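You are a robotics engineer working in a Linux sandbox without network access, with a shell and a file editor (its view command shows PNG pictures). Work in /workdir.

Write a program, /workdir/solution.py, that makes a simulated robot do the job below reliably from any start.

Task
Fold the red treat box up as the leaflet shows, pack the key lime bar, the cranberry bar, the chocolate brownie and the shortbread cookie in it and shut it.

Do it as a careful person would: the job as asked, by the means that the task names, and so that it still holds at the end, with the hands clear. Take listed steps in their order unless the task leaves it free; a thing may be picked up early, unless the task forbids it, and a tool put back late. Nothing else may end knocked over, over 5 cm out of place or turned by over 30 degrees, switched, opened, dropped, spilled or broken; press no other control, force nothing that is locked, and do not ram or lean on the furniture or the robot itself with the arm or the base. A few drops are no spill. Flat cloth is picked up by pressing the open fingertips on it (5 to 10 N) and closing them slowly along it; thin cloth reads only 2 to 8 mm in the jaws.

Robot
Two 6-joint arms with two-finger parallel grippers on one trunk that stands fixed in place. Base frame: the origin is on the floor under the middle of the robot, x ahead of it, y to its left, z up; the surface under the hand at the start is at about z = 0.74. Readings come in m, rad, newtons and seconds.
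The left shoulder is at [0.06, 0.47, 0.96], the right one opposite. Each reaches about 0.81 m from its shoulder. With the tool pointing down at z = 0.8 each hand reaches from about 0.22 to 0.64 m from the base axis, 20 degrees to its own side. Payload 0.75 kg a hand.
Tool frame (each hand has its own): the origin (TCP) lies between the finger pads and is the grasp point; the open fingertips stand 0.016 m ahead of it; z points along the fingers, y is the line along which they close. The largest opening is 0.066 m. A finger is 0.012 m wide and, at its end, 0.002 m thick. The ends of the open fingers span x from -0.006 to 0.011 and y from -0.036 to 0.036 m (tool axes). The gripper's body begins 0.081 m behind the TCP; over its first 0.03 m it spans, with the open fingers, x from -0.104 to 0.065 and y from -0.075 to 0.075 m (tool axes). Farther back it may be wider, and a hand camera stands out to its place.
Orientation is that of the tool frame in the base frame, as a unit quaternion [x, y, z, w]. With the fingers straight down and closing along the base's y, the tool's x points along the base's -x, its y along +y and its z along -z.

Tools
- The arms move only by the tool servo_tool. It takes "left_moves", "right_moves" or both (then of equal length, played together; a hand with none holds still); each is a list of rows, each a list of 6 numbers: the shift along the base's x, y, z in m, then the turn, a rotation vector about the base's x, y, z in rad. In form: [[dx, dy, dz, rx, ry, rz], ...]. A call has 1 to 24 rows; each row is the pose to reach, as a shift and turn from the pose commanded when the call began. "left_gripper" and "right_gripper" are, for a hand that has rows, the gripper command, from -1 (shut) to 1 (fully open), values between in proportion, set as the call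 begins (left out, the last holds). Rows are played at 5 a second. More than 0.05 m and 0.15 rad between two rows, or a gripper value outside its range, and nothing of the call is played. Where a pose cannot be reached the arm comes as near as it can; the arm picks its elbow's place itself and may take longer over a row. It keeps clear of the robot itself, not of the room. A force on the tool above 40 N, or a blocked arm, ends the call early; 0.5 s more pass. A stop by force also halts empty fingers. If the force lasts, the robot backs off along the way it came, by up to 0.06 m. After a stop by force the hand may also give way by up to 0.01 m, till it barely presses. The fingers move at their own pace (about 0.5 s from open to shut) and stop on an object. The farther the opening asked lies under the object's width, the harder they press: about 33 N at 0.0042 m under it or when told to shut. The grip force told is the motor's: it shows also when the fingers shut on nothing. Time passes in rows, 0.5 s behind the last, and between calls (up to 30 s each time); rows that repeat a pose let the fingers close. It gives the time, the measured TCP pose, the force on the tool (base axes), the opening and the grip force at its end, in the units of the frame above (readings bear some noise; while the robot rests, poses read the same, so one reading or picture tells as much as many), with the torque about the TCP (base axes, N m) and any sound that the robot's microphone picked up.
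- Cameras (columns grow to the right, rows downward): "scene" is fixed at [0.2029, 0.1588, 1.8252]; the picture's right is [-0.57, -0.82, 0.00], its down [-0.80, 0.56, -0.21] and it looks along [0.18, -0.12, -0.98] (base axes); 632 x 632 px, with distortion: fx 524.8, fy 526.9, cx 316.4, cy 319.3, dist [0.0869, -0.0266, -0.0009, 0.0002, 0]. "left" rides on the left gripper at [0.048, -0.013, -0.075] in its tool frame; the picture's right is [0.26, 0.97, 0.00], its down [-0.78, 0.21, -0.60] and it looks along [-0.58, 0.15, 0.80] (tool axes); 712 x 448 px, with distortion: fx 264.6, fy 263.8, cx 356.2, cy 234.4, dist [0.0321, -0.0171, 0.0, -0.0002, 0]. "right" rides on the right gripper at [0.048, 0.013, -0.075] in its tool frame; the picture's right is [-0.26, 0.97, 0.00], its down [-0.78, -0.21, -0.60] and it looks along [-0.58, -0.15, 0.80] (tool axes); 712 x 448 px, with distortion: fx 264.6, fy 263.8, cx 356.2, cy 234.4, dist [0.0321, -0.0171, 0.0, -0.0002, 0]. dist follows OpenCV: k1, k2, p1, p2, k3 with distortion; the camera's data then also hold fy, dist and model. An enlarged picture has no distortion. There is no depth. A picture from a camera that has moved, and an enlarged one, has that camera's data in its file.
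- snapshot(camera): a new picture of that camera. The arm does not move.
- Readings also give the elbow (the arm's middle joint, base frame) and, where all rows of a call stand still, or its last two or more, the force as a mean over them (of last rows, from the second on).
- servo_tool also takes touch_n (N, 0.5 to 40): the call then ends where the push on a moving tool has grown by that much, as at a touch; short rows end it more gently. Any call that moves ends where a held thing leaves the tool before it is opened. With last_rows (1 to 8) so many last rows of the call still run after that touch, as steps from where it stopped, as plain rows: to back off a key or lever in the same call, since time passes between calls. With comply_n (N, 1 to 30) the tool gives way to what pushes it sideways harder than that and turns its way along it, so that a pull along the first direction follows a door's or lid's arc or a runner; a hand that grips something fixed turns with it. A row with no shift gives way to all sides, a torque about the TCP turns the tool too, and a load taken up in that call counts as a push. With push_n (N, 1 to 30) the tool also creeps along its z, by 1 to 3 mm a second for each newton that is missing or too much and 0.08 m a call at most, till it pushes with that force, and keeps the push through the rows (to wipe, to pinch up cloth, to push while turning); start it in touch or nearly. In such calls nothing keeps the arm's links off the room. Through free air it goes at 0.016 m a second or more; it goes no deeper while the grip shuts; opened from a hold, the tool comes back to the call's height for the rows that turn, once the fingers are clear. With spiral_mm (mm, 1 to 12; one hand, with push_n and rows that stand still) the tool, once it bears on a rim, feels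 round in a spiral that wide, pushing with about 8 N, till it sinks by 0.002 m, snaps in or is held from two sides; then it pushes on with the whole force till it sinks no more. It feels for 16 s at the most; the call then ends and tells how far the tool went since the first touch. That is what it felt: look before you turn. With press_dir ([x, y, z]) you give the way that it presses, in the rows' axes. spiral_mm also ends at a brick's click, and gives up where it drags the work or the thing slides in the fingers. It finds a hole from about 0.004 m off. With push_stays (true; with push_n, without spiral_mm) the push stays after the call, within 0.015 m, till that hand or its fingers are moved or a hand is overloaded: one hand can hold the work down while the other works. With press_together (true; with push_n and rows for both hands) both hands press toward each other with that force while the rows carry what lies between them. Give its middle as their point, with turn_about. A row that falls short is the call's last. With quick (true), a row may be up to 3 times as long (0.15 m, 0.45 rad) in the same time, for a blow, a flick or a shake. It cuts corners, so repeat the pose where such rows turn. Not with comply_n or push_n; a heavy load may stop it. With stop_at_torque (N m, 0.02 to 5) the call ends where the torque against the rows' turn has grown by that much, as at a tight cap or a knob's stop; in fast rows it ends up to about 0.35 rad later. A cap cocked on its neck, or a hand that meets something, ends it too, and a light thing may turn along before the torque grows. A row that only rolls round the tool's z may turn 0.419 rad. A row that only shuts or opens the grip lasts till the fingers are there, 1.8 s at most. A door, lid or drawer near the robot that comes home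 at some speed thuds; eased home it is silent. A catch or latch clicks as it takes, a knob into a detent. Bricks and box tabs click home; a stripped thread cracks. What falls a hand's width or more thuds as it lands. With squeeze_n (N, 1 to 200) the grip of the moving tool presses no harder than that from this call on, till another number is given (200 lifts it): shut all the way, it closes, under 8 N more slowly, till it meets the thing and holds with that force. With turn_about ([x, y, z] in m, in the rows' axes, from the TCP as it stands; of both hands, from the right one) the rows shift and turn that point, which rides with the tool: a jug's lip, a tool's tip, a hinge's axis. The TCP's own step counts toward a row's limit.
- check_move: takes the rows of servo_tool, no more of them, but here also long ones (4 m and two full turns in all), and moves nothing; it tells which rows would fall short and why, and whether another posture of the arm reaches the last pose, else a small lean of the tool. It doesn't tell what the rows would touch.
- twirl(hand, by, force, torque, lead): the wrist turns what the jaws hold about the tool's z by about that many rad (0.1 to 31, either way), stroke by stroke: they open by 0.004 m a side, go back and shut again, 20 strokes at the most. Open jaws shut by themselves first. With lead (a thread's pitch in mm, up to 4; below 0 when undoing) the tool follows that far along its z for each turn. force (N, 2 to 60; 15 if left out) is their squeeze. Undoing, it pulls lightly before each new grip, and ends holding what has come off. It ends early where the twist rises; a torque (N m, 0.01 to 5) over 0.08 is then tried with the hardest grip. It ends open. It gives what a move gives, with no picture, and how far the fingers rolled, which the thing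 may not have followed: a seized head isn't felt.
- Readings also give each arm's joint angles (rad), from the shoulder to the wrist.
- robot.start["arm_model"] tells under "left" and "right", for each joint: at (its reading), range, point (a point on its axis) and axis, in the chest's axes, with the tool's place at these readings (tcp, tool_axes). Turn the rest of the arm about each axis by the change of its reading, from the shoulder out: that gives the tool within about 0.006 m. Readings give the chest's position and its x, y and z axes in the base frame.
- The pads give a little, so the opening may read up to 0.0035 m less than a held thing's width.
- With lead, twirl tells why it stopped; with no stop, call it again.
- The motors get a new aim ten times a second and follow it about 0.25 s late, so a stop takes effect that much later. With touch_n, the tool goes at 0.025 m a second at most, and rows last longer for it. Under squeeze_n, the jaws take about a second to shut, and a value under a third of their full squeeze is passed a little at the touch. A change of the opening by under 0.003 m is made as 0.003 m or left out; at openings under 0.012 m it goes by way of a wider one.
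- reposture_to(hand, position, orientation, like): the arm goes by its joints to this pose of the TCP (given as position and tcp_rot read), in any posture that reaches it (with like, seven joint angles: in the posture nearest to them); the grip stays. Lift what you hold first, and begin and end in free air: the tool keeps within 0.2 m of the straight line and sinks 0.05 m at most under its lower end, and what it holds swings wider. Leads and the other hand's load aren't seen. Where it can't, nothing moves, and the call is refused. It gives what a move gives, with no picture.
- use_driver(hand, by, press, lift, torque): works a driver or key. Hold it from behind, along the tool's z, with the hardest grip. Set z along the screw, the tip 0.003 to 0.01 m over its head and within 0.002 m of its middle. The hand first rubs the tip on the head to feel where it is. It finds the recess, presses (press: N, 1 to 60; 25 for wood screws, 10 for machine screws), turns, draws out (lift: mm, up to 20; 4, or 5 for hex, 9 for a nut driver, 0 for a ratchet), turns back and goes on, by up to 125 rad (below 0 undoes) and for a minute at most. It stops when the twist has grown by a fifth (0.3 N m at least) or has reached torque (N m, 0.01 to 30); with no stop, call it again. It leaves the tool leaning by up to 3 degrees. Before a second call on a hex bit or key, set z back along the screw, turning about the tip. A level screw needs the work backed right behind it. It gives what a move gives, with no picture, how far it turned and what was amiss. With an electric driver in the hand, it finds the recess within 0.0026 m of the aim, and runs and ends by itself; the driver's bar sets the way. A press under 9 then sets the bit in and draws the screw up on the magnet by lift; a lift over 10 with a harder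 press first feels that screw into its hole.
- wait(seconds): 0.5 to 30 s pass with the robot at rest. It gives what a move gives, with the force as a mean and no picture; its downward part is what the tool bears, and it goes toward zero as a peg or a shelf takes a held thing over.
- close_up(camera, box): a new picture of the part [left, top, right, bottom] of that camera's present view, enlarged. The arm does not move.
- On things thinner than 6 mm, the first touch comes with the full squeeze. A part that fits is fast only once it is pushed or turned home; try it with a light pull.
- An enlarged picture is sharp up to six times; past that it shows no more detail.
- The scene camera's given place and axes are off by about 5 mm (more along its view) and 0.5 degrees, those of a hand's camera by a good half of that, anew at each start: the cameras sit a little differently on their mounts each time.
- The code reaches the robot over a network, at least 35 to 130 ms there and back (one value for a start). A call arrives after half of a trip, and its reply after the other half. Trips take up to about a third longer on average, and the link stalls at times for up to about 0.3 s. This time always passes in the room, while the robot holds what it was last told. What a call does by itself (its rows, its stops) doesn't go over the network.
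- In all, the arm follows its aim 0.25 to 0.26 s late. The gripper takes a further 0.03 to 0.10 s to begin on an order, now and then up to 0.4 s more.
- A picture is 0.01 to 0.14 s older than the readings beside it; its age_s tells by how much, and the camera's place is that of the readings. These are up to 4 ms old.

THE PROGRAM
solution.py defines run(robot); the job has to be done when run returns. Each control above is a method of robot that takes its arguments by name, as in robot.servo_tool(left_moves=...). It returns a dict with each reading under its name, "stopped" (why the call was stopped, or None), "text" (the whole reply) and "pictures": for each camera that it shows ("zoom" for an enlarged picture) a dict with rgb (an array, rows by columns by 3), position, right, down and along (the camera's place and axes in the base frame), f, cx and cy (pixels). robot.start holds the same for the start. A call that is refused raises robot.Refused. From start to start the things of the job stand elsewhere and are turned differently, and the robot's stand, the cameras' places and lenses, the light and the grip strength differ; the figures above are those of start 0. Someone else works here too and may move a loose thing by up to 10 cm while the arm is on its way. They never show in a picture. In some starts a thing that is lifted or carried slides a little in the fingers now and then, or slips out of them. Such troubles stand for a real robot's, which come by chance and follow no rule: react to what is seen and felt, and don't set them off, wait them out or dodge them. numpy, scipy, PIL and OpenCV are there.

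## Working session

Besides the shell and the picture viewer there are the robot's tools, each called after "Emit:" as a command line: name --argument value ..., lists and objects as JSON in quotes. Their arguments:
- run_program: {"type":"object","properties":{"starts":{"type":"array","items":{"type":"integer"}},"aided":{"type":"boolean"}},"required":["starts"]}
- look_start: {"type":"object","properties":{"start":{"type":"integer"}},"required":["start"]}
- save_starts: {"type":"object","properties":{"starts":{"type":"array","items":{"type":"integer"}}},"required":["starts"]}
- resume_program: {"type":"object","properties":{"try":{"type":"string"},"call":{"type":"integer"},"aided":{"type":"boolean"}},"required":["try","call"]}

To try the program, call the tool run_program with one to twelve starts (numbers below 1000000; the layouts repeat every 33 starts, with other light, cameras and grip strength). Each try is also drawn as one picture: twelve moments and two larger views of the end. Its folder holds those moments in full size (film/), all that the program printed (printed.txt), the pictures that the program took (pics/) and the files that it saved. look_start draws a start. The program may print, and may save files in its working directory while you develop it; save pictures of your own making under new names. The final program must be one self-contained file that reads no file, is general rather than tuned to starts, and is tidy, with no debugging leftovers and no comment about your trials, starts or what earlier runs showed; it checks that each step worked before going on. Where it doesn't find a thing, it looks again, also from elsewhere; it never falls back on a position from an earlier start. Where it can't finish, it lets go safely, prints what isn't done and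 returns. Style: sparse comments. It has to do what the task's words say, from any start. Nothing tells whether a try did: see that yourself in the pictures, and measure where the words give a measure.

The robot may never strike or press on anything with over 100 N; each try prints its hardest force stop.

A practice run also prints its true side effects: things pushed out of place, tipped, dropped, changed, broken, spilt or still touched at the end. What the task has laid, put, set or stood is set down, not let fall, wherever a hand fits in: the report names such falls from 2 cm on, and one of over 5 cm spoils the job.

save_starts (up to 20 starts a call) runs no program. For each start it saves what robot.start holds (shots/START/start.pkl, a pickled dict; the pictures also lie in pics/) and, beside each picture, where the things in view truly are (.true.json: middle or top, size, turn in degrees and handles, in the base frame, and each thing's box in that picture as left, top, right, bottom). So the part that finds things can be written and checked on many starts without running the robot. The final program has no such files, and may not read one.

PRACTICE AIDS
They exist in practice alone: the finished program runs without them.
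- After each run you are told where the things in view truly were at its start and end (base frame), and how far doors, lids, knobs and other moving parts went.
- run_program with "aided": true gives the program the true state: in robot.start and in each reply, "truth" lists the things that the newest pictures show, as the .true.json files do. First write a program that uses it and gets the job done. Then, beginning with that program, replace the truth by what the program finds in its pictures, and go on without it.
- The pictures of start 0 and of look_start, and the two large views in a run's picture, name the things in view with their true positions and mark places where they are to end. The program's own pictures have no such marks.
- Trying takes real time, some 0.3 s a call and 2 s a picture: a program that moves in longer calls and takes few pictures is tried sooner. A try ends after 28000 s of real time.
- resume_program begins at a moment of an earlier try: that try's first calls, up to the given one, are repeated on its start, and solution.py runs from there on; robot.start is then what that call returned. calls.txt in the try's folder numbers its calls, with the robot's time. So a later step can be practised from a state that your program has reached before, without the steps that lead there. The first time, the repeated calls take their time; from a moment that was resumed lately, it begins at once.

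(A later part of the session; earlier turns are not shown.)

```bash
cd /workdir && cat lib/d_fold.py
```

```text
# ---------------------------------------------------------------- folding

# How a flap is folded: by which hand and with its camera on which side; where along the crease (mm) and with what
# slant it is prised and laid over; where the other hand pins the box; the angle to go to, and the one that stays.
Flap = namedtuple("Flap", "hand camera prise_at prise_lean span fold_at fold_lean pin_at over stays")
FLAPS = {"far side": Flap("front", (0, -1), -64, (0, 8), 0.059, -30, (15, 35), 50, 150, 90),
         "near side": Flap("front", (0, -1), -10, (0, 8), 0.059, -25, (-15, 42), 50, 153, 90),
         "far wing": Flap("rear", (0, 1), 235, (0, -12), 0.057, 240, (15, -32), 152, 155, 90),
         "near wing": Flap("rear", (0, 1), 235, (0, -8), 0.057, 240, (-15, -42), 152, 160, 90),
         "flap": Flap("rear", (1, 0), 0, (0, 0), 0.057, 0, (0, -25), 145, 116, 66)}
PRISED = 11


class Crease:
    """A crease of a panel that lies on the table, at one place along it."""

    def __init__(self, box, name, along, width=None):
        _, way, distance, outline = PANELS[name]
        self.name, self.out, self.width = name, box.R @ way, width or (outline @ way[:2]).max() - distance
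        self.torque = 1.4 * np.ptp(outline @ abs(cross(way, UP))[:2])
        self.origin = box.p + self.out * distance + box.R @ abs(cross(way, UP)) * along / 1000 + UP * CARD

    def at(self, out, up):
        return self.origin + self.out * out + UP * up

    def turn(self, degrees):
        return rot(cross(self.out, UP) * np.radians(degrees))


def bulge(axes, outward, way, rise):
    """How far the finger on the outward side stands out that way from its tip, up to this height over it."""
    back, sense = np.linspace(0, 0.05, 26)[:, None], np.sign(axes[:, 1] @ outward)
    corners = np.vstack([([x, y * sense, 0] + back * [wider, thicker * sense, -1]) @ axes.T
                         for x, wider in ((-0.0045, -0.39), (0.0045, 0.21))
                         for y, thicker in ((0, 0.07), (0.002, 0.41))])
    return (corners[corners[:, 2] < rise] @ way).max()


def on_inner_wall(front, top, inner, down):
    """Box y and z (mm) of the inner wall's face, this far down from its crease, and the way into that face."""
    a, b, c = np.cumsum([front, top, inner])
    return (np.array([-81.5 - 48.1 * cos(a) - 6.8 * cos(b) - down * cos(c) - 2 * sin(c),
                      1.5 + 48.1 * sin(a) + 6.8 * sin(b) + down * sin(c) - 2 * cos(c)]), np.array([sin(c), cos(c)]))


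class Folding(Bench):
    """The moves that fold the box. Creases spring back, so each is bent well past the angle that is to stay."""

    def drag_box(self):
        """Slides the box to its place under both hands' fingertips."""
        box = self.box
        spots = {"front": touching(box.at(0, -25 if box.angles["front"] else -105, 2),
                                  self.box.tool(-15, 25 if box.angles["front"] else 15, (0, -1))),
                 "rear": touching(box.at(0, 150, 2), self.box.tool(-15, -25, (0, 1)))}
        if box.angles["back"]:
            del spots["rear"]
        for hand, pose in spots.items():
            self.approach(hand, pose, 0, 0.07)
        self.press(9, **spots)
        turn, rows = rotvec(self.place.R @ box.R.T), {}
        count = 2 + int((np.linalg.norm(self.place.p - box.p) + 0.15 * np.linalg.norm(turn)) / 0.007)
        for hand, pose in spots.items():
            points = [box.p + (self.place.p - box.p) * part + rot(turn * part) @ (pose.p - box.p)
                      for part in np.linspace(0, 1, count + 1)]
            way = unit(points[-1] - points[0] + UP * 1e-5)
            # The joints' friction lightens a hand that is drawn in, and weighs down one that reaches out.
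            weight = 10 - 3.5 * way @ unit((pose.p - self.body[hand].shoulder) * [1, 1, 0])
            rows[hand] = [Pose(p, pose.R, way * 4.5 - UP * weight) for p in points[1:]]
        self.body.move(**rows)
        self.box = self.place.folded(box.angles)
        self.lift(*spots)

    def pin(self, hand, y, lean=40):
        """Pins the box to the table with shut fingers."""
        pose = touching(self.box.at(0, y, 1.5), self.box.tool(0, INWARD[hand] * lean, (0, -INWARD[hand])))
        self.approach(hand, pose, 0, 0.07)
        self.press(22, **{hand: pose})

    def pin_front(self, force):
        """Pins the box by the inner edge of the front wall's top, which also presses that level."""
        pose = Pose(self.box.at(0, -72.5, 51), self.box.tool(0, 45, (1, 0)))
        self.approach("front", pose, 0)
        self.press(force, front=pose)
        return pose

    def prise(self, hand, crease, axes, span, tilt, squeeze):
        """Gives a flat flap a first set: one fingertip pins the card behind the crease, the other squeezes the
        flap's edge, and the hand tilts about the first. Tells whether the edge came along."""
        arm = self.body[hand]

        def astride(inner, degrees, opening, force=(0, 0, 0)):
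            turn = crease.turn(degrees)
            return Pose(inner + turn @ crease.out * opening / 2, turn @ axes, force)

        start = astride(crease.at(crease.width - span, -0.0005), -2.5, span + 0.007)
        self.approach(hand, start, span + 0.007)
        self.press(21, **{hand: start})
        self.body.grip(hand, span - 0.014, 12, 4)
        inner = arm.actual().p - crease.out * arm.opening / 2
        inner[2] = TABLE + 0.002
        force = -crease.out * 3 - UP * 22
        self.body.move(**{hand: [(astride(inner, a, arm.opening - 0.002, force), 0.006) for a in (-1, 0.5, 2)]})
        # The joints' friction takes a part of the weight, and only a firmly pinned card bears a firm squeeze.
        force -= UP * np.clip(29 - arm.felt[2], 0, 12)
        self.body.move(**{hand: [arm.goal().pressing(force)]})
        self.body.grip(hand, span - 0.018, squeeze, 3)
        opening = arm.opening
        self.body.move(**{hand: [(astride(inner, a, opening - 0.002, force), 0.006)
                                 for a in np.linspace(2, tilt, 4)[1:]]})
        self.body.wait(2)
        held = arm.opening > span - 0.016
        self.body.move(**{hand: [(astride(inner, a, opening - 0.001, -UP * 18), 0.008)
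                                 for a in (tilt, tilt * 0.7, tilt * 0.4)]})
        self.body.open(hand, span + 0.007)
        self.lift(hand)
        return held

    def hook(self, hand, crease, axes, gap, push=3):
        """Sets one open finger under a raised flap's edge. Gives the hand's pose for each angle of the flap."""
        upright = np.degrees(np.arctan2(-axes[2, 2], -axes[:, 2] @ crease.out))
        outer = axes[:, 1] * np.sign(axes[:, 1] @ crease.out) * 0.033

        def pose(angle, pull=0, squeeze=0, depth=0.009):
            radial, onward = crease.turn(angle) @ crease.out, crease.turn(angle) @ UP
            edge = crease.at(0, -CARD / 2) + radial * crease.width - onward * CARD / 2
            tip = edge - crease.turn(max(angle, upright)) @ crease.out * depth
            return touching(tip - outer, axes, onward * pull - radial * squeeze)

        start = pose(gap).shifted(crease.out * 0.011)
        self.approach(hand, start, 0.066, 0.07)
        self.body.move(**{hand: [start.shifted(UP * 0.015), (start, 0.005), (pose(gap, 0, push), 0.004)]})
        return pose

    def overfold(self, hand, crease, axes, angle):
        """Lays a prised flap over to this angle, keeps it there till the crease has set, and lets it back."""
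        arm, pose = self.body[hand], self.hook(hand, crease, axes, PRISED)
        force = pull = crease.torque / (crease.width - 0.005)
        self.body.move(**{hand: [(pose(a, pull * min(a / 40, 1), np.interp(a, [40, 80], [4, 0])), 0.008)
                                 for a in np.linspace(18, angle - 6, 18)]})
        while force < 19:
            lag = (pose(angle).p - arm.actual().p) @ crease.turn(angle) @ UP + 0.0015
            if lag < 0.001:
                break
            force += min(lag * 700, 4)
            self.body.move(**{hand: [pose(angle - 3, force)]})
        self.body.wait(7)
        self.body.move(**{hand: [(pose(a, pull * max(a - 95, 0) / 70), 0.012)
                                 for a in np.linspace(angle, angle / 2, 8)[1:]]})
        self.lift(hand)

    def fold_ear(self, hand, side, end, now, angle):
        """Comes down astride an ear and sweeps it in, pushing low down so that its side wall stays upright."""
        axes, opening = self.box.tool(0, -end * 40, (0, end)), 0.044
        outward = self.box.way(side, 0)

        def spot(degrees):
            return self.box.at(side * (87 - 42 * sin(degrees)), end * (78 + 42 * cos(degrees)), 14)

        def pose(degrees, push=0):
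            onward = self.box.way(-side * cos(degrees), -end * sin(degrees))
            tip = spot(degrees) - onward * (bulge(axes, outward, onward, 0.031) + CARD / 2)
            return Pose(tip - outward * opening / 2, axes, onward * push)

        starts = (Pose(spot(a), axes) for a in np.arange(now - 5, 25, 6))
        start = next((s for s in starts if self.body[hand].solve(s.shifted(outward * 0.003)) is not None), pose(30))
        self.approach(hand, start, opening, 0.07)
        first = np.clip(now, -10, 40)
        sweep = np.linspace(first, angle, 2 + int((angle - first) / 12))
        self.body.move(**{hand: [start.shifted(UP * 0.035), (start, 0.01), *[(pose(a, 1.5), 0.009) for a in sweep]]})
        self.body.wait(6)
        self.body.move(**{hand: [(pose(a), 0.012) for a in np.linspace(angle, 55, 8)[1:]]})
        self.lift(hand)

    def square_sides(self):
        """Nudges each side wall in till its ears rest on the floor; raised ears would prop the front wall's top."""
        def pose(side, x, push=0):
            return Pose(self.box.at(side * (x - 22), -15, 38), axes, self.box.way(-side * push, 0))

        axes = self.box.tool(0, 35, (0, -1))
        for side in SIDES:
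            self.approach("front", pose(side, 113), 0.044, 0.04)
            self.body.move(front=[pose(side, 113), (pose(side, 88, 4), 0.005)])
            self.body.wait(2)
            self.body.move(front=[(pose(side, 108), 0.007), pose(side, 108).shifted(UP * 0.04)])

    def astride_front(self, spot, finger, lean, opening=66, force=(0, 0)):
        """The front hand's pose with its outer (-1) or its inner (1) fingertip at this box y and z."""
        y, z = np.array(spot) - finger * opening / 2 * np.array([cos(lean), sin(lean)])
        return Pose(self.box.at(0, y, z), self.box.tool(0, lean, (1, 0)), self.box.way(0, *force))

    def raise_front(self):
        """Swings the front wall up against the ears."""
        pose = self.hook("front", Crease(self.box, "front", 0, 0.0998), self.box.tool(0, 38, (1, 0)), 5, 6)
        self.body.move(front=[(pose(a, np.interp(a, [0, 20, 90], [0, 2.5, 3]), np.interp(a, [9, 20, 50], [5, 2, 0]),
                                   np.interp(a, [10, 40], [0.009, 0.014])), 0.012) for a in np.linspace(9, 94, 18)])
        self.body.wait(3)
        self.body.move(front=[(pose(a), 0.02) for a in np.linspace(85, 35, 6)])
        self.lift("front")

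    def crease_top(self):
        """Bends the front wall's top strip down over the ears. The fingertip draws the inner wall taut as it pushes;
        otherwise the inner wall's crease would give instead."""
        def pushing(front, top, down, push):
            spot, into = on_inner_wall(front, top, 14, down)
            return self.astride_front(spot, -1, 30, force=into * push), 0.008

        start = self.astride_front((-175, 50), -1, 30)
        self.approach("front", start, 0.066)
        self.body.move(front=[start, *[pushing(front, 4, 30, 1.5) for front in (45, 58, 70)],
                             pushing(82, 8, 25, 2), pushing(82, 8, 10, 2), pushing(84, 8, 12, 3)])
        self.body.move(front=[pushing(91, *step) for step in ((12, 14, 6), (32, 17, 8), (52, 20, 9))])
        self.body.move(front=[pushing(91, top, down, 9) for top, down in ((72, 23), (88, 25), (100, 26))])
        self.body.wait(5)
        self.body.move(front=[pushing(front, top, 26, 0) for front, top in ((88, 80), (75, 62), (55, 48), (45, 40))])
        self.lift("front", height=0.04)

    def roll_front(self):
        """One finger rolls the inner wall down over the ears while the other backs the front wall, till they pinch."""
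        def pushing(front, top, inner, down, push):
            spot, into = on_inner_wall(front, top, inner, down)
            return self.astride_front(spot, 1, 5, force=into * push)

        if self.box.angles["inner"] < 45:
            opening, way = 66, [pushing(*step) for step in (
                (42, 50, 5, 28, 0), (65, 62, 5, 30, 2), (85, 70, 8, 32, 4), (91, 90, 10, 34, 6), (91, 94, 25, 37, 6),
                (91, 94, 38, 39, 6))]
        else:
            # An inner wall that has been rolled before lies on the ears till the front wall is upright.
            opening, way = 45, [self.astride_front((y, z), -1, lean, 45, (push, 0)) for y, z, lean, push in (
                (-135, 22, 45, 0), (-108, 30, 45, 1), (-96, 38, 42, 2), (-83, 41, 40, 3), (-83, 32, 22, 3),
                (-83, 17, 5, 3))]
        self.approach("front", way[0], opening / 1000, 0.04)
        self.body.move(front=[way[0], *[(pose, 0.008) for pose in way[1:]]])
        self.box.angles |= {"front": 51, "top": 55, "inner": 65}
        for inner in (38, 50, 62):
            spot, into = on_inner_wall(90, 94, inner, 39)
            opening = spot[0] + 83
            pose = self.astride_front(spot, 1, 5, opening, (0, into[1] * 5))
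            self.body.move({"front": opening / 1000}, front=[(pose, 0.006)])
        rows = self.body.trace("front", [(self.astride_front((-83, 13), -1, 5, 9), 0.002)])
        self.body.play({"front": rows}, {"front": 0}, squeeze_n=200)
        self.body.wait(2)

    def seat_tabs(self):
        """Rocks the pinching hand, so that its inner finger draws the inner wall down till the tabs click."""
        for lean in (0, -5, -10, -14, 0, 12, 20, 10, 0, -6, -12, -17, 5, 22, 5, -8, -18):
            self.body.move(front=[(self.astride_front((-83, 13), -1, lean, 9, (0, -4)), 0.002)])
            if self.body.clicks >= 2 and lean < -10:
                break
        self.body.move(front=[self.body["front"].goal().pressing((0, 0, 0))])
        self.body.open("front", 0.066)
        self.lift("front", height=0.09)

    def lift_lid(self):
        """Takes the lid by a wing and lifts it, so that the back wall's crease sets."""
        def pose(degrees, pull=0):
            spot = self.box.at(76, 81.5 + 135 * cos(degrees) - 22 * sin(degrees),
                               135 * sin(degrees) + 22 * cos(degrees))
            return Pose(spot, self.box.tool(-5, np.interp(degrees, [0, 60], [-18, -2]), (0, -1)),
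                        self.box.way(0, -sin(degrees), cos(degrees)) * pull)

        self.approach("rear", pose(0), 0.03, 0.06)
        self.body.move(rear=[(pose(0), 0.012)])
        self.body.grip("rear", 0, 10)
        self.body.move(rear=[(pose(a, 2), 0.012) for a in np.linspace(5, 58, 11)])
        self.body.wait(3)
        self.body.move(rear=[(pose(a), 0.015) for a in np.linspace(52, 32, 5)])
        self.body.open("rear", 0.03)
        self.lift("rear", height=0.09)
        self.rest("rear")

    def from_behind(self):
        """Tool axes for pushing from behind the box; the left arm turns its wrist away from the furniture."""
        return rot(UP * (0.3 if self.body["rear"].name == "left" else 0)) @ self.box.tool(0, -52, (0, 1))

    def behind_lid(self, back, lid, push=0, forward=0, out=None):
        """The pose of the rear fingertips on the lid's outside, this far out from its crease (mm)."""
        both, out = back + lid, out or np.interp(back, [60, 85], [135, 100])
        spot = self.box.at(0, 81.5 + 48 * cos(back) + out * cos(both) + 2 * sin(both),
                           1.5 + 48 * sin(back) + out * sin(both) - 2 * cos(both))
        into, axes = self.box.way(0, -sin(both), cos(both)), self.from_behind()
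        return Pose(spot - into * 0.0045 * abs(axes[:, 0] @ into), axes, into * push + self.box.way(0, -forward))

    def push_back_up(self, angle, lid=0, push=1.5, out=None):
        """Pushes the back wall up to this angle from behind the lid."""
        now = min(self.box.angles["back"], 50)
        start = self.behind_lid(now - 10, lid, out=out)
        self.approach("rear", start.shifted(self.box.way(0, 0.05)), 0, 0.06)
        self.body.move(rear=[start.shifted(self.box.way(0, 0.05)), start, *[
            (self.behind_lid(a, lid + 5, push, 0, out), 0.018) for a in np.linspace(now - 3, angle, 11)]])

    def raise_back(self):
        self.push_back_up(93)
        self.body.wait(5)
        self.body.move(rear=[*[(self.behind_lid(a, 0), 0.025) for a in np.linspace(85, 40, 6)],
                              self.behind_lid(40, 0).shifted(self.box.way(0, 0.06))])

    def on_flap(self, gape, flap, push=0, close=0, lean=None):
        """The front hand's pose astride the lid's front corner, one fingertip on the flap and one on the lid, with
        the lid this far from shut; push is toward the hinge."""
        along, shut = np.array([cos(gape), -sin(gape)]), np.array([-sin(gape), -cos(gape)])
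        spot = [81, 49.5] - along * (153.2 + 19 * cos(flap) + 2 * sin(flap)) + shut * (19 * sin(flap) - 2 * cos(flap))
        return self.astride_front(spot, -1, lean or 40 - gape, 32, along * push + shut * close)

    def behind_back(self, gap=0, up=0):
        """The pose of the rear fingertips behind the upright back wall (mm)."""
        return Pose(self.box.at(0, 84.5 + gap, 41 + up), self.from_behind())

    def swing_lid(self):
        """Brings the lid forward while the front hand pins the front wall; that hand then takes it by its corner."""
        pin, first = self.pin_front(14), self.on_flap(37, 65, lean=45)
        self.push_back_up(91)
        self.body.move(rear=[(self.behind_lid(91, a, 2.5, 1), 0.014) for a in (18, 30, 42, 54)])
        self.body.move(front=[pin, pin.shifted(self.box.way(0, -0.04, 0.035))])
        self.body.move({"front": 0.032}, front=[
            first.shifted(self.box.way(0, -0.045, 0.025)), first.shifted(self.box.way(0, -0.006, 0.012)),
            (first, 0.005), (self.on_flap(33, 70, 1, 1.2, 45), 0.005)])
        self.body.move(rear=[self.behind_lid(88, 35), self.behind_back(23, 50), self.behind_back(15),
                              (self.behind_back(3), 0.004)])

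    def swing_bent_lid(self):
        """A lid that has been bent before gives sooner than the back wall, so it is pushed close to its crease."""
        pin, first = self.pin_front(14), self.on_flap(42, 76, lean=25)
        self.push_back_up(91, self.box.angles["lid"], 4, 12)
        self.body.move(rear=[(self.behind_lid(91, 54, 4, 1, out), 0.014) for out in (25, 45)])
        self.body.move(front=[pin, pin.shifted(self.box.way(0, -0.04, 0.035))])
        self.body.move({"front": 0.032}, front=[
            first.shifted(self.box.way(0, -0.06)), first,
            *[(self.on_flap(gape, 76, 0, 1.2, lean), 0.006) for gape, lean in ((35, 25), (28, 20), (21, 16))]])
        self.body.move(rear=[self.behind_back(23, 50), self.behind_back(18), (self.behind_back(2), 0.004)])

    def catch_lid(self, gape):
        """Takes a lid that stands ajar by its corner, with the rear hand behind the back wall."""
        first = self.on_flap(gape + 1, 80)
        self.approach("rear", self.behind_back(25), 0, 0.06)
        self.body.move(rear=[self.behind_back(25), (self.behind_back(3), 0.004)])
        self.approach("front", first.shifted(self.box.way(0, -0.008)), 0.032, 0.04)
        self.body.move(front=[first.shifted(self.box.way(0, -0.008, 0.012)), (first, 0.005)])

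    def tuck_flap(self, widest):
        """One hand backs the box while the other bends the flap in and lowers it behind the front wall."""
        arm = self.body["front"]
        for force in (8, 11, 14):
            self.body.move(front=[(self.on_flap(widest, 70, 1, 1.2), 0.005)])
            steps = np.repeat([(31, 80, 0.5), (28, 92, 0.75), (24, 102, 1), (20, 106, 1), (16, 106, 1), (13, 106, 1),
                               (10, 106, 1), (10, 106, 1), (10, 100, 0.5), (9, 96, 0), (9, 92, 0)], 2, 0)
            steps = np.minimum(steps * [1, 1, force], [widest, 180, force])
            self.body.move(front=[(self.on_flap(gape, flap, push, 0.8), 0.1) for gape, flap, push in steps],
                           rear=[(self.behind_back().pressing(self.box.way(0, -push * cos(gape))), 0.1)
                                  for gape, _, push in steps])
            # A flap that has stayed outside the front wall keeps the hand back.
            if force == 14 or (arm.goal().p - arm.actual().p) @ self.box.way(0, 1) < 0.005:
                break
            self.body.move(front=[(self.on_flap(gape, 65, 0, 0.8), 0.008) for gape in np.linspace(12, widest, 3)])
        self.body.move(front=[(self.astride_front((y, 71), 1, lean, 32, (0, -1.5)), 0.008)
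                             for y, lean in ((-47, 25), (-50, 0))])
        self.press_lid()
        self.body.move(rear=[self.behind_back(30, 10)])
        self.lift("front")
        self.body.move(rear=[self.behind_back(80, 80)])

    def press_lid(self):
        """Presses the lid flush: one fingertip is on it, and the other lands on the front wall."""
        for force in (3, 6, 9, 13):
            self.body.move(front=[(self.astride_front((-77, 51), -1, 0, 32, (0, -force)), 0.005)])
            if self.box.local(self.body["front"].actual().p)[2] < 52.5:
                break
        self.body.wait(5)
```

```bash
cd /workdir && cat lib/f_job.py lib/b_treat.py
```

```text
# ---------------------------------------------------------------- the job

class Job(Folding, Packing):
    """The steps of the job, each repeated till it is seen or felt to have worked."""

    def get_ready(self):
        for _ in range(3):
            self.survey()
            if all(self.calibrate(hand) for hand in HANDS):
                break
        else:
            raise Trouble("the arms could not be calibrated")
        # From here on, places are reckoned from the arms rather than from the scene camera.
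        common = sum(arm.shift for arm in self.body.arms.values()) * [0.5, 0.5, 0]
        for arm in self.body.arms.values():
            arm.shift = arm.shift - common
        self.box.p -= common
        self.stand_back()
        self.locate()
        self.search(list(TREATS))
        self.make_room()
        for name in TREATS:
            if self.stranded(name):
                self.pass_over(name)

    def in_place(self, shift, turn):
        return np.linalg.norm(self.box.p - self.place.p) < shift and abs(self.box.yaw - self.place.yaw) < turn

    def room_from(self, name):
        """The room that a treat has to leave; one that is still to be passed over need only let the box by."""
        return self.room(() if name in self.treats and self.stranded(name) else ROOM)

    def in_the_way(self, name):
        room = self.room_from(name)
        return name not in self.treats or any(depth_in(room, point) > 0 for point in self.treats[name].outline())

    def pass_over(self, name):
        """Hands a treat to the other hand by way of the flat lid."""
        def action(_):
            if name not in self.treats:
                self.search([name])
            if self.stranded(name):
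                self.bring(name, 35, 122)
            else:
                self.park(name, self.room())

        self.attempt(f"pass the {name} over", action, lambda: not (self.in_the_way(name) or self.stranded(name)), 10)

    def make_room(self, slack=0.012):
        """Moves the treats out of the way, and the box to where both hands can work on it."""
        for name in TREATS:
            if name not in self.packed and self.in_the_way(name):
                self.attempt(f"move the {name} aside", lambda _: self.park(name, self.room_from(name)),
                             lambda: not self.in_the_way(name), 5)
        if not self.in_place(slack, slack * 4):
            self.attempt("slide the box into place", lambda _: self.drag_box(),
                         lambda: self.locate() or self.in_place(0.015, 0.07), 8)

    def step(self, what, action, done, tries=4, outcomes=()):
        """A step on the box, which is brought back first if it has been shifted far."""
        def act(count):
            if (count or not self.in_place(0.019, 0.12)) and self.box.angles["lid"] < 60:
                self.make_room(0.012 if count < 2 else 0.007)
            action(count)

        self.attempt(what, act, lambda: self.locate(outcomes) or done(), tries)

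    def prise_up(self, name, hand, along, axes, span, tilt, width=None):
        def action(count):
            crease = Crease(self.box, name, along, width)
            held = self.prise(hand, crease, self.box.tool(*axes), span, tilt, (15, 17, 13)[count % 3])
            self.box.angles[name] = PRISED * held

        self.box.angles[name] = 0
        self.step(f"prise up the {name}", action, lambda: self.box.angles[name], 8)

    def fold_flaps(self, *names):
        def prise(name, flap):
            self.prise_up(name, flap.hand, flap.prise_at, (*flap.prise_lean, flap.camera), flap.span, 24)

        def fold(name, flap):
            if self.box.angles[name] < PRISED / 2:
                prise(name, flap)
            self.pin(OTHER[flap.hand], flap.pin_at)
            axes = self.box.tool(*flap.fold_lean, flap.camera)
            self.overfold(flap.hand, Crease(self.box, name, flap.fold_at), axes, flap.over)
            self.box.angles |= {name: flap.stays} | {ear: -20 for ear in NAMES if PANELS[ear][0] == name}

        for name in names:
            prise(name, FLAPS[name])
        for name in names:
            self.step(f"fold the {name} up", lambda _: fold(name, FLAPS[name]),
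                      lambda: self.stands(name, FLAPS[name].stays, 20))

    def fold_sides(self):
        self.fold_flaps("far side", "near side")

    def ear_angle(self, name):
        """An ear that is folded in shows only by its cut edges."""
        angle, clarity = gauge_ear(self.views, self.box, name)
        if clarity <= 0.9:
            angle = gauge(self.views, self.box.folded({name: 0}), name, -60, 30) or 1
        self.box.angles[name] = angle
        return angle

    def fold_ears(self):
        for hand, end, pin_at, over, least in (("front", -1, 50, 152, 78), ("rear", 1, -108, 165, 88)):
            ears = {f"{SIDES[side]} {'front' if end < 0 else 'back'} ear": side for side in (-1, 1)}

            def action(count):
                self.pin(OTHER[hand], pin_at)
                for name, side in ears.items():
                    if self.box.angles[name] < least:
                        self.fold_ear(hand, side, end, self.box.angles[name], over + count * 2)
                        self.box.angles[name] = over * 0.6

            for name in ears:
                self.ear_angle(name)
            self.step("fold the ears in", action, lambda: min([self.ear_angle(name) for name in ears]) >= least)

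    def fold_front(self):
        def stand_up(count):
            if count == 2 or not self.box.angles["inner"]:
                self.prise_up("inner", "front", 0, (8, 0, (1, 0)), 0.048, 30, 0.0449)
            self.pin("rear", 62, 42)
            self.raise_front()

        def crease(_):
            self.pin("rear", 62, 42)
            self.square_sides()
            self.crease_top()
            self.box.angles |= {"front": 50, "top": 55, "inner": 15}

        def lock(_):
            self.pin("rear", 62, 42)
            self.roll_front()
            self.seat_tabs()
            if self.body.clicks:
                self.box.angles |= {name: 90 for name in NAMES if "front" in name} | {"top": 82, "inner": 98}

        self.step("stand the front wall up", stand_up, lambda: self.stands("front", 45, 20))
        self.step("crease the front wall's top", crease, lambda: self.box.angles["top"] and self.stands("top", 55, 10))
        self.body.clicks = 0
        self.step("lock the front wall's tabs", lock, lambda: self.body.clicks and self.stands("front", 90, 15))

    def fold_lid(self):
        self.fold_flaps("far wing", "near wing")
        self.fold_flaps("flap")

    def fold_back(self):
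        def action(_):
            self.pin_front(18)
            if self.box.angles["back"] < 20:
                self.lift_lid()
                self.box.angles["back"] = 28
            self.raise_back()
            self.box.angles["back"] = 48

        self.step("stand the back wall up", action, lambda: self.stands("back", 48, 9))

    def pack(self):
        for _ in range(3):
            for name in TREATS:
                if name not in self.packed:
                    self.attempt(f"pack the {name}", lambda _: self.stow(name),
                                 lambda: self.locate() or name in self.packed, 8)
            self.look_inside()
            if len(self.packed) == len(TREATS):
                return
        raise Trouble("not all the treats are seen in the box")

    def shut(self):
        def action(_):
            gape = 180 - self.box.angles["back"] - self.box.angles["lid"]
            if gape < 25:
                self.catch_lid(gape)
                self.tuck_flap(max(gape, 12))
            elif self.box.angles["lid"]:
                self.swing_bent_lid()
                self.tuck_flap(21)
            else:
                self.swing_lid()
                self.tuck_flap(32)

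        sprung = [{"back": 49, "lid": lid, "flap": 70} for lid in (0, 22, 45)]
        self.step("shut the lid", action, lambda: self.box.angles["lid"] == 90 and self.stands("lid", 90, 7), 5,
                  [dict.fromkeys(("back", "lid", "flap"), 90), *sprung])


def run(robot):
    job = Job(robot)
    steps = [("make ready", job.get_ready), ("fold the sides", job.fold_sides), ("fold the ears", job.fold_ears),
             ("fold the front wall", job.fold_front), ("fold the lid's wings and flap", job.fold_lid),
             ("fold the back wall", job.fold_back), ("pack the treats", job.pack), ("shut the box", job.shut)]
    for i, (_, step) in enumerate(steps):
        try:
            step()
        except Trouble as trouble:
            job.stand_back()
            print(f"Stopped: {trouble}. Not done: {', '.join(what for what, _ in steps[i:])}.")
            return
    print("The box is folded, packed and shut.")


# ---------------------------------------------------------------- the treats in pictures

# Colours against the wood's, as the logarithms of red over green, blue over green, and green.
SHADES = {"wood": (0, 0, 0), "card": (0.52, 0.33, -0.46), "grey": (-0.32, 0.44, -0.3), "jam": (0.27, -0.58, 0.02),
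          "key lime bar": (-0.37, -0.21, 0.6), "cranberry bar": (0.52, 0.53, -0.68),
          "chocolate brownie": (-0.05, 0.28, -0.6), "shortbread cookie": (-0.13, 0, 0.39)}
SPREADS = dict.fromkeys(SHADES, (0.07, 0.11, 0.33)) | {"grey": (0.07, 0.11, 1.5), "jam": (0.07, 0.2, 0.33)}
# Length, width, the depth of the coloured layer, and the place in the box (mm).
TREATS = {"key lime bar": (66, 40, 8, (-38, -28)), "cranberry bar": (66, 40, 8, (38, -28)),
          "chocolate brownie": (48, 48, 18, (-34, 41)), "shortbread cookie": (50, 50, 12, (33, 42))}
TALL = 0.018


class Treat:
    """Place of the middle of a treat's foot, and the heading of its length (rad)."""

    def __init__(self, name, p, yaw=0.0):
        self.name, self.p, self.yaw = name, np.array(p, float), yaw
        self.length, self.width, self.layer = np.array(TREATS[name][:3]) / 1000
        self.round = "cookie" in name

    def outline(self, margin=0.0):
        if self.round:
            around = np.arange(0, 360, 15)
            return self.p[:2] + np.c_[cos(around), sin(around)] * (self.width / 2 + margin)
        corners = np.array([[1, 1], [-1, 1], [-1, -1], [1, -1]]) * (np.array([self.length, self.width]) / 2 + margin)
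        return self.p[:2] + corners @ rot(UP * self.yaw)[:2, :2].T


def log_colours(rgb):
    logs = np.log(rgb + 6.0)
    return np.stack([logs[..., 0] - logs[..., 1], logs[..., 2] - logs[..., 1], logs[..., 1]], -1)


def wood_colour(view):
    colours, seen = top_view(view, TABLE, np.arange(0.3, 0.7, 0.005), np.arange(-0.42, 0.5, 0.005))
    logs = log_colours(colours[seen])
    wooden = (abs(logs[:, 0] - 0.28) < 0.15) & (abs(logs[:, 1] + 0.42) < 0.2)
    return np.median(logs[wooden], 0) if wooden.sum() > 50 else np.array([0.29, -0.4, 4.5])


def shares(colours, wood):
    """For each of the shades, how likely each pixel is to be of it."""
    logs = log_colours(colours) - wood
    fits = {name: np.exp(-0.5 * (((logs - shade) / SPREADS[name]) ** 2).sum(-1)) for name, shade in SHADES.items()}
    total = sum(fits.values()) + 0.004
    return {name: (fit / total).astype(np.float32) for name, fit in fits.items()}


def stencil(outline, cell, span):
    """The convex hull of these points around (0, 0) as a picture."""
    mask = np.zeros((2 * span + 1,) * 2, np.uint8)
    hull = cv2.convexHull(np.round((outline[:, ::-1] / cell + span) * 16).astype(np.int32))
    return cv2.fillConvexPoly(mask, hull, 255, cv2.LINE_AA, 4).astype(np.float32) / 255


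def match_treat(view, name, box, low, high, z, cell, yaws):
    """The best match for the treat with its middle between these corners, and its score (up to 1)."""
    span = int(0.065 / cell)
    xs, ys = (np.arange(a / cell - span, b / cell + span) * cell for a, b in zip(low, high))
    colours, seen = top_view(view, z + TALL, xs, ys)
    share, probe = shares(colours, wood_colour(view)), Treat(name, np.zeros(3))
    # Red away from the box is not card.
    pixels = view.project(np.stack(np.broadcast_arrays(xs[:, None], ys[None, :], z + TALL), -1)).astype(np.float32)
    on_box = cv2.remap(cv2.dilate(view.silhouette(box), np.ones((7, 7))), pixels, None, cv2.INTER_NEAREST)
    stray = share["card"] * (on_box == 0)
    share["card"], share["cranberry bar"] = share["card"] - stray, share["cranberry bar"] + stray
    blue = np.log(colours[..., 2] + 6)
    icing = cv2.morphologyEx(blue, cv2.MORPH_TOPHAT, np.ones((int(0.006 / cell) * 2 + 1,) * 2)) > 0.22
    topping = (share["jam"] if probe.round else icing.astype(np.float32)) * seen
    body, ground = share[name] * seen, (share["wood"] + share["card"]) * seen
    votes = np.maximum(body, topping * 0.6) - ground * (1 - topping)
    middle = (np.array(low) + high) / 2
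    smear = (view.p[:2] - middle) / (view.p[2] - z) * probe.layer * (cell < 0.002)
    best = (-np.inf, None)
    for probe.yaw in [0.0] if probe.round else yaws:
        core, inside, outside = (
            stencil(np.vstack([probe.outline(margin), probe.outline(margin) + smear * (margin >= 0)]), cell, span)
            for margin in (-0.016 if probe.round else -0.009, 0, 0.014))
        rim = outside - inside
        sums = [cv2.matchTemplate(image, shape / shape.sum(), cv2.TM_CCORR) for image, shape in (
            (votes, inside), (body, rim), (body, inside), (ground, rim), (topping, core))]
        scores = sums[0] - sums[1] * rim.sum() / inside.sum()
        if cell > 0.002:
            scores *= np.minimum(sums[2] * 2.5, 1) * np.minimum(sums[3] * 2, 1) * np.minimum(0.55 + sums[4] * 3, 1)
        if probe.round:
            # In shadow the cookie is as dark as the wood, but its dot of jam still shows.
            around = cv2.matchTemplate(topping, (inside - core) / (inside - core).sum(), cv2.TM_CCORR)
            scores = np.maximum(scores, 0) * 0.6 + sums[4] - 3 * around
        i, j = np.unravel_index(scores.argmax(), scores.shape)
        if scores[i, j] > best[0]:
            best = (scores[i, j], Treat(name, [xs[i + span], ys[j + span], z], probe.yaw))
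    return best[1], best[0]


def find_treat(view, name, box, near=None, reach=0.14, z=TABLE):
    """The treat in this view, within reach of a place or anywhere on the table, and how sure that is (0 to 1)."""
    low, high = ((0.22, -0.58), (0.86, 0.62)) if near is None else (near[:2] - reach, near[:2] + reach)
    treat, score = match_treat(view, name, box, low, high, z, 0.003, np.radians(np.arange(0, 180, 15)))
    yaws = treat.yaw + np.radians(np.arange(-24, 25, 3))
    return match_treat(view, name, box, treat.p[:2] - 0.016, treat.p[:2] + 0.016, z, 0.001, yaws)[0], score
```

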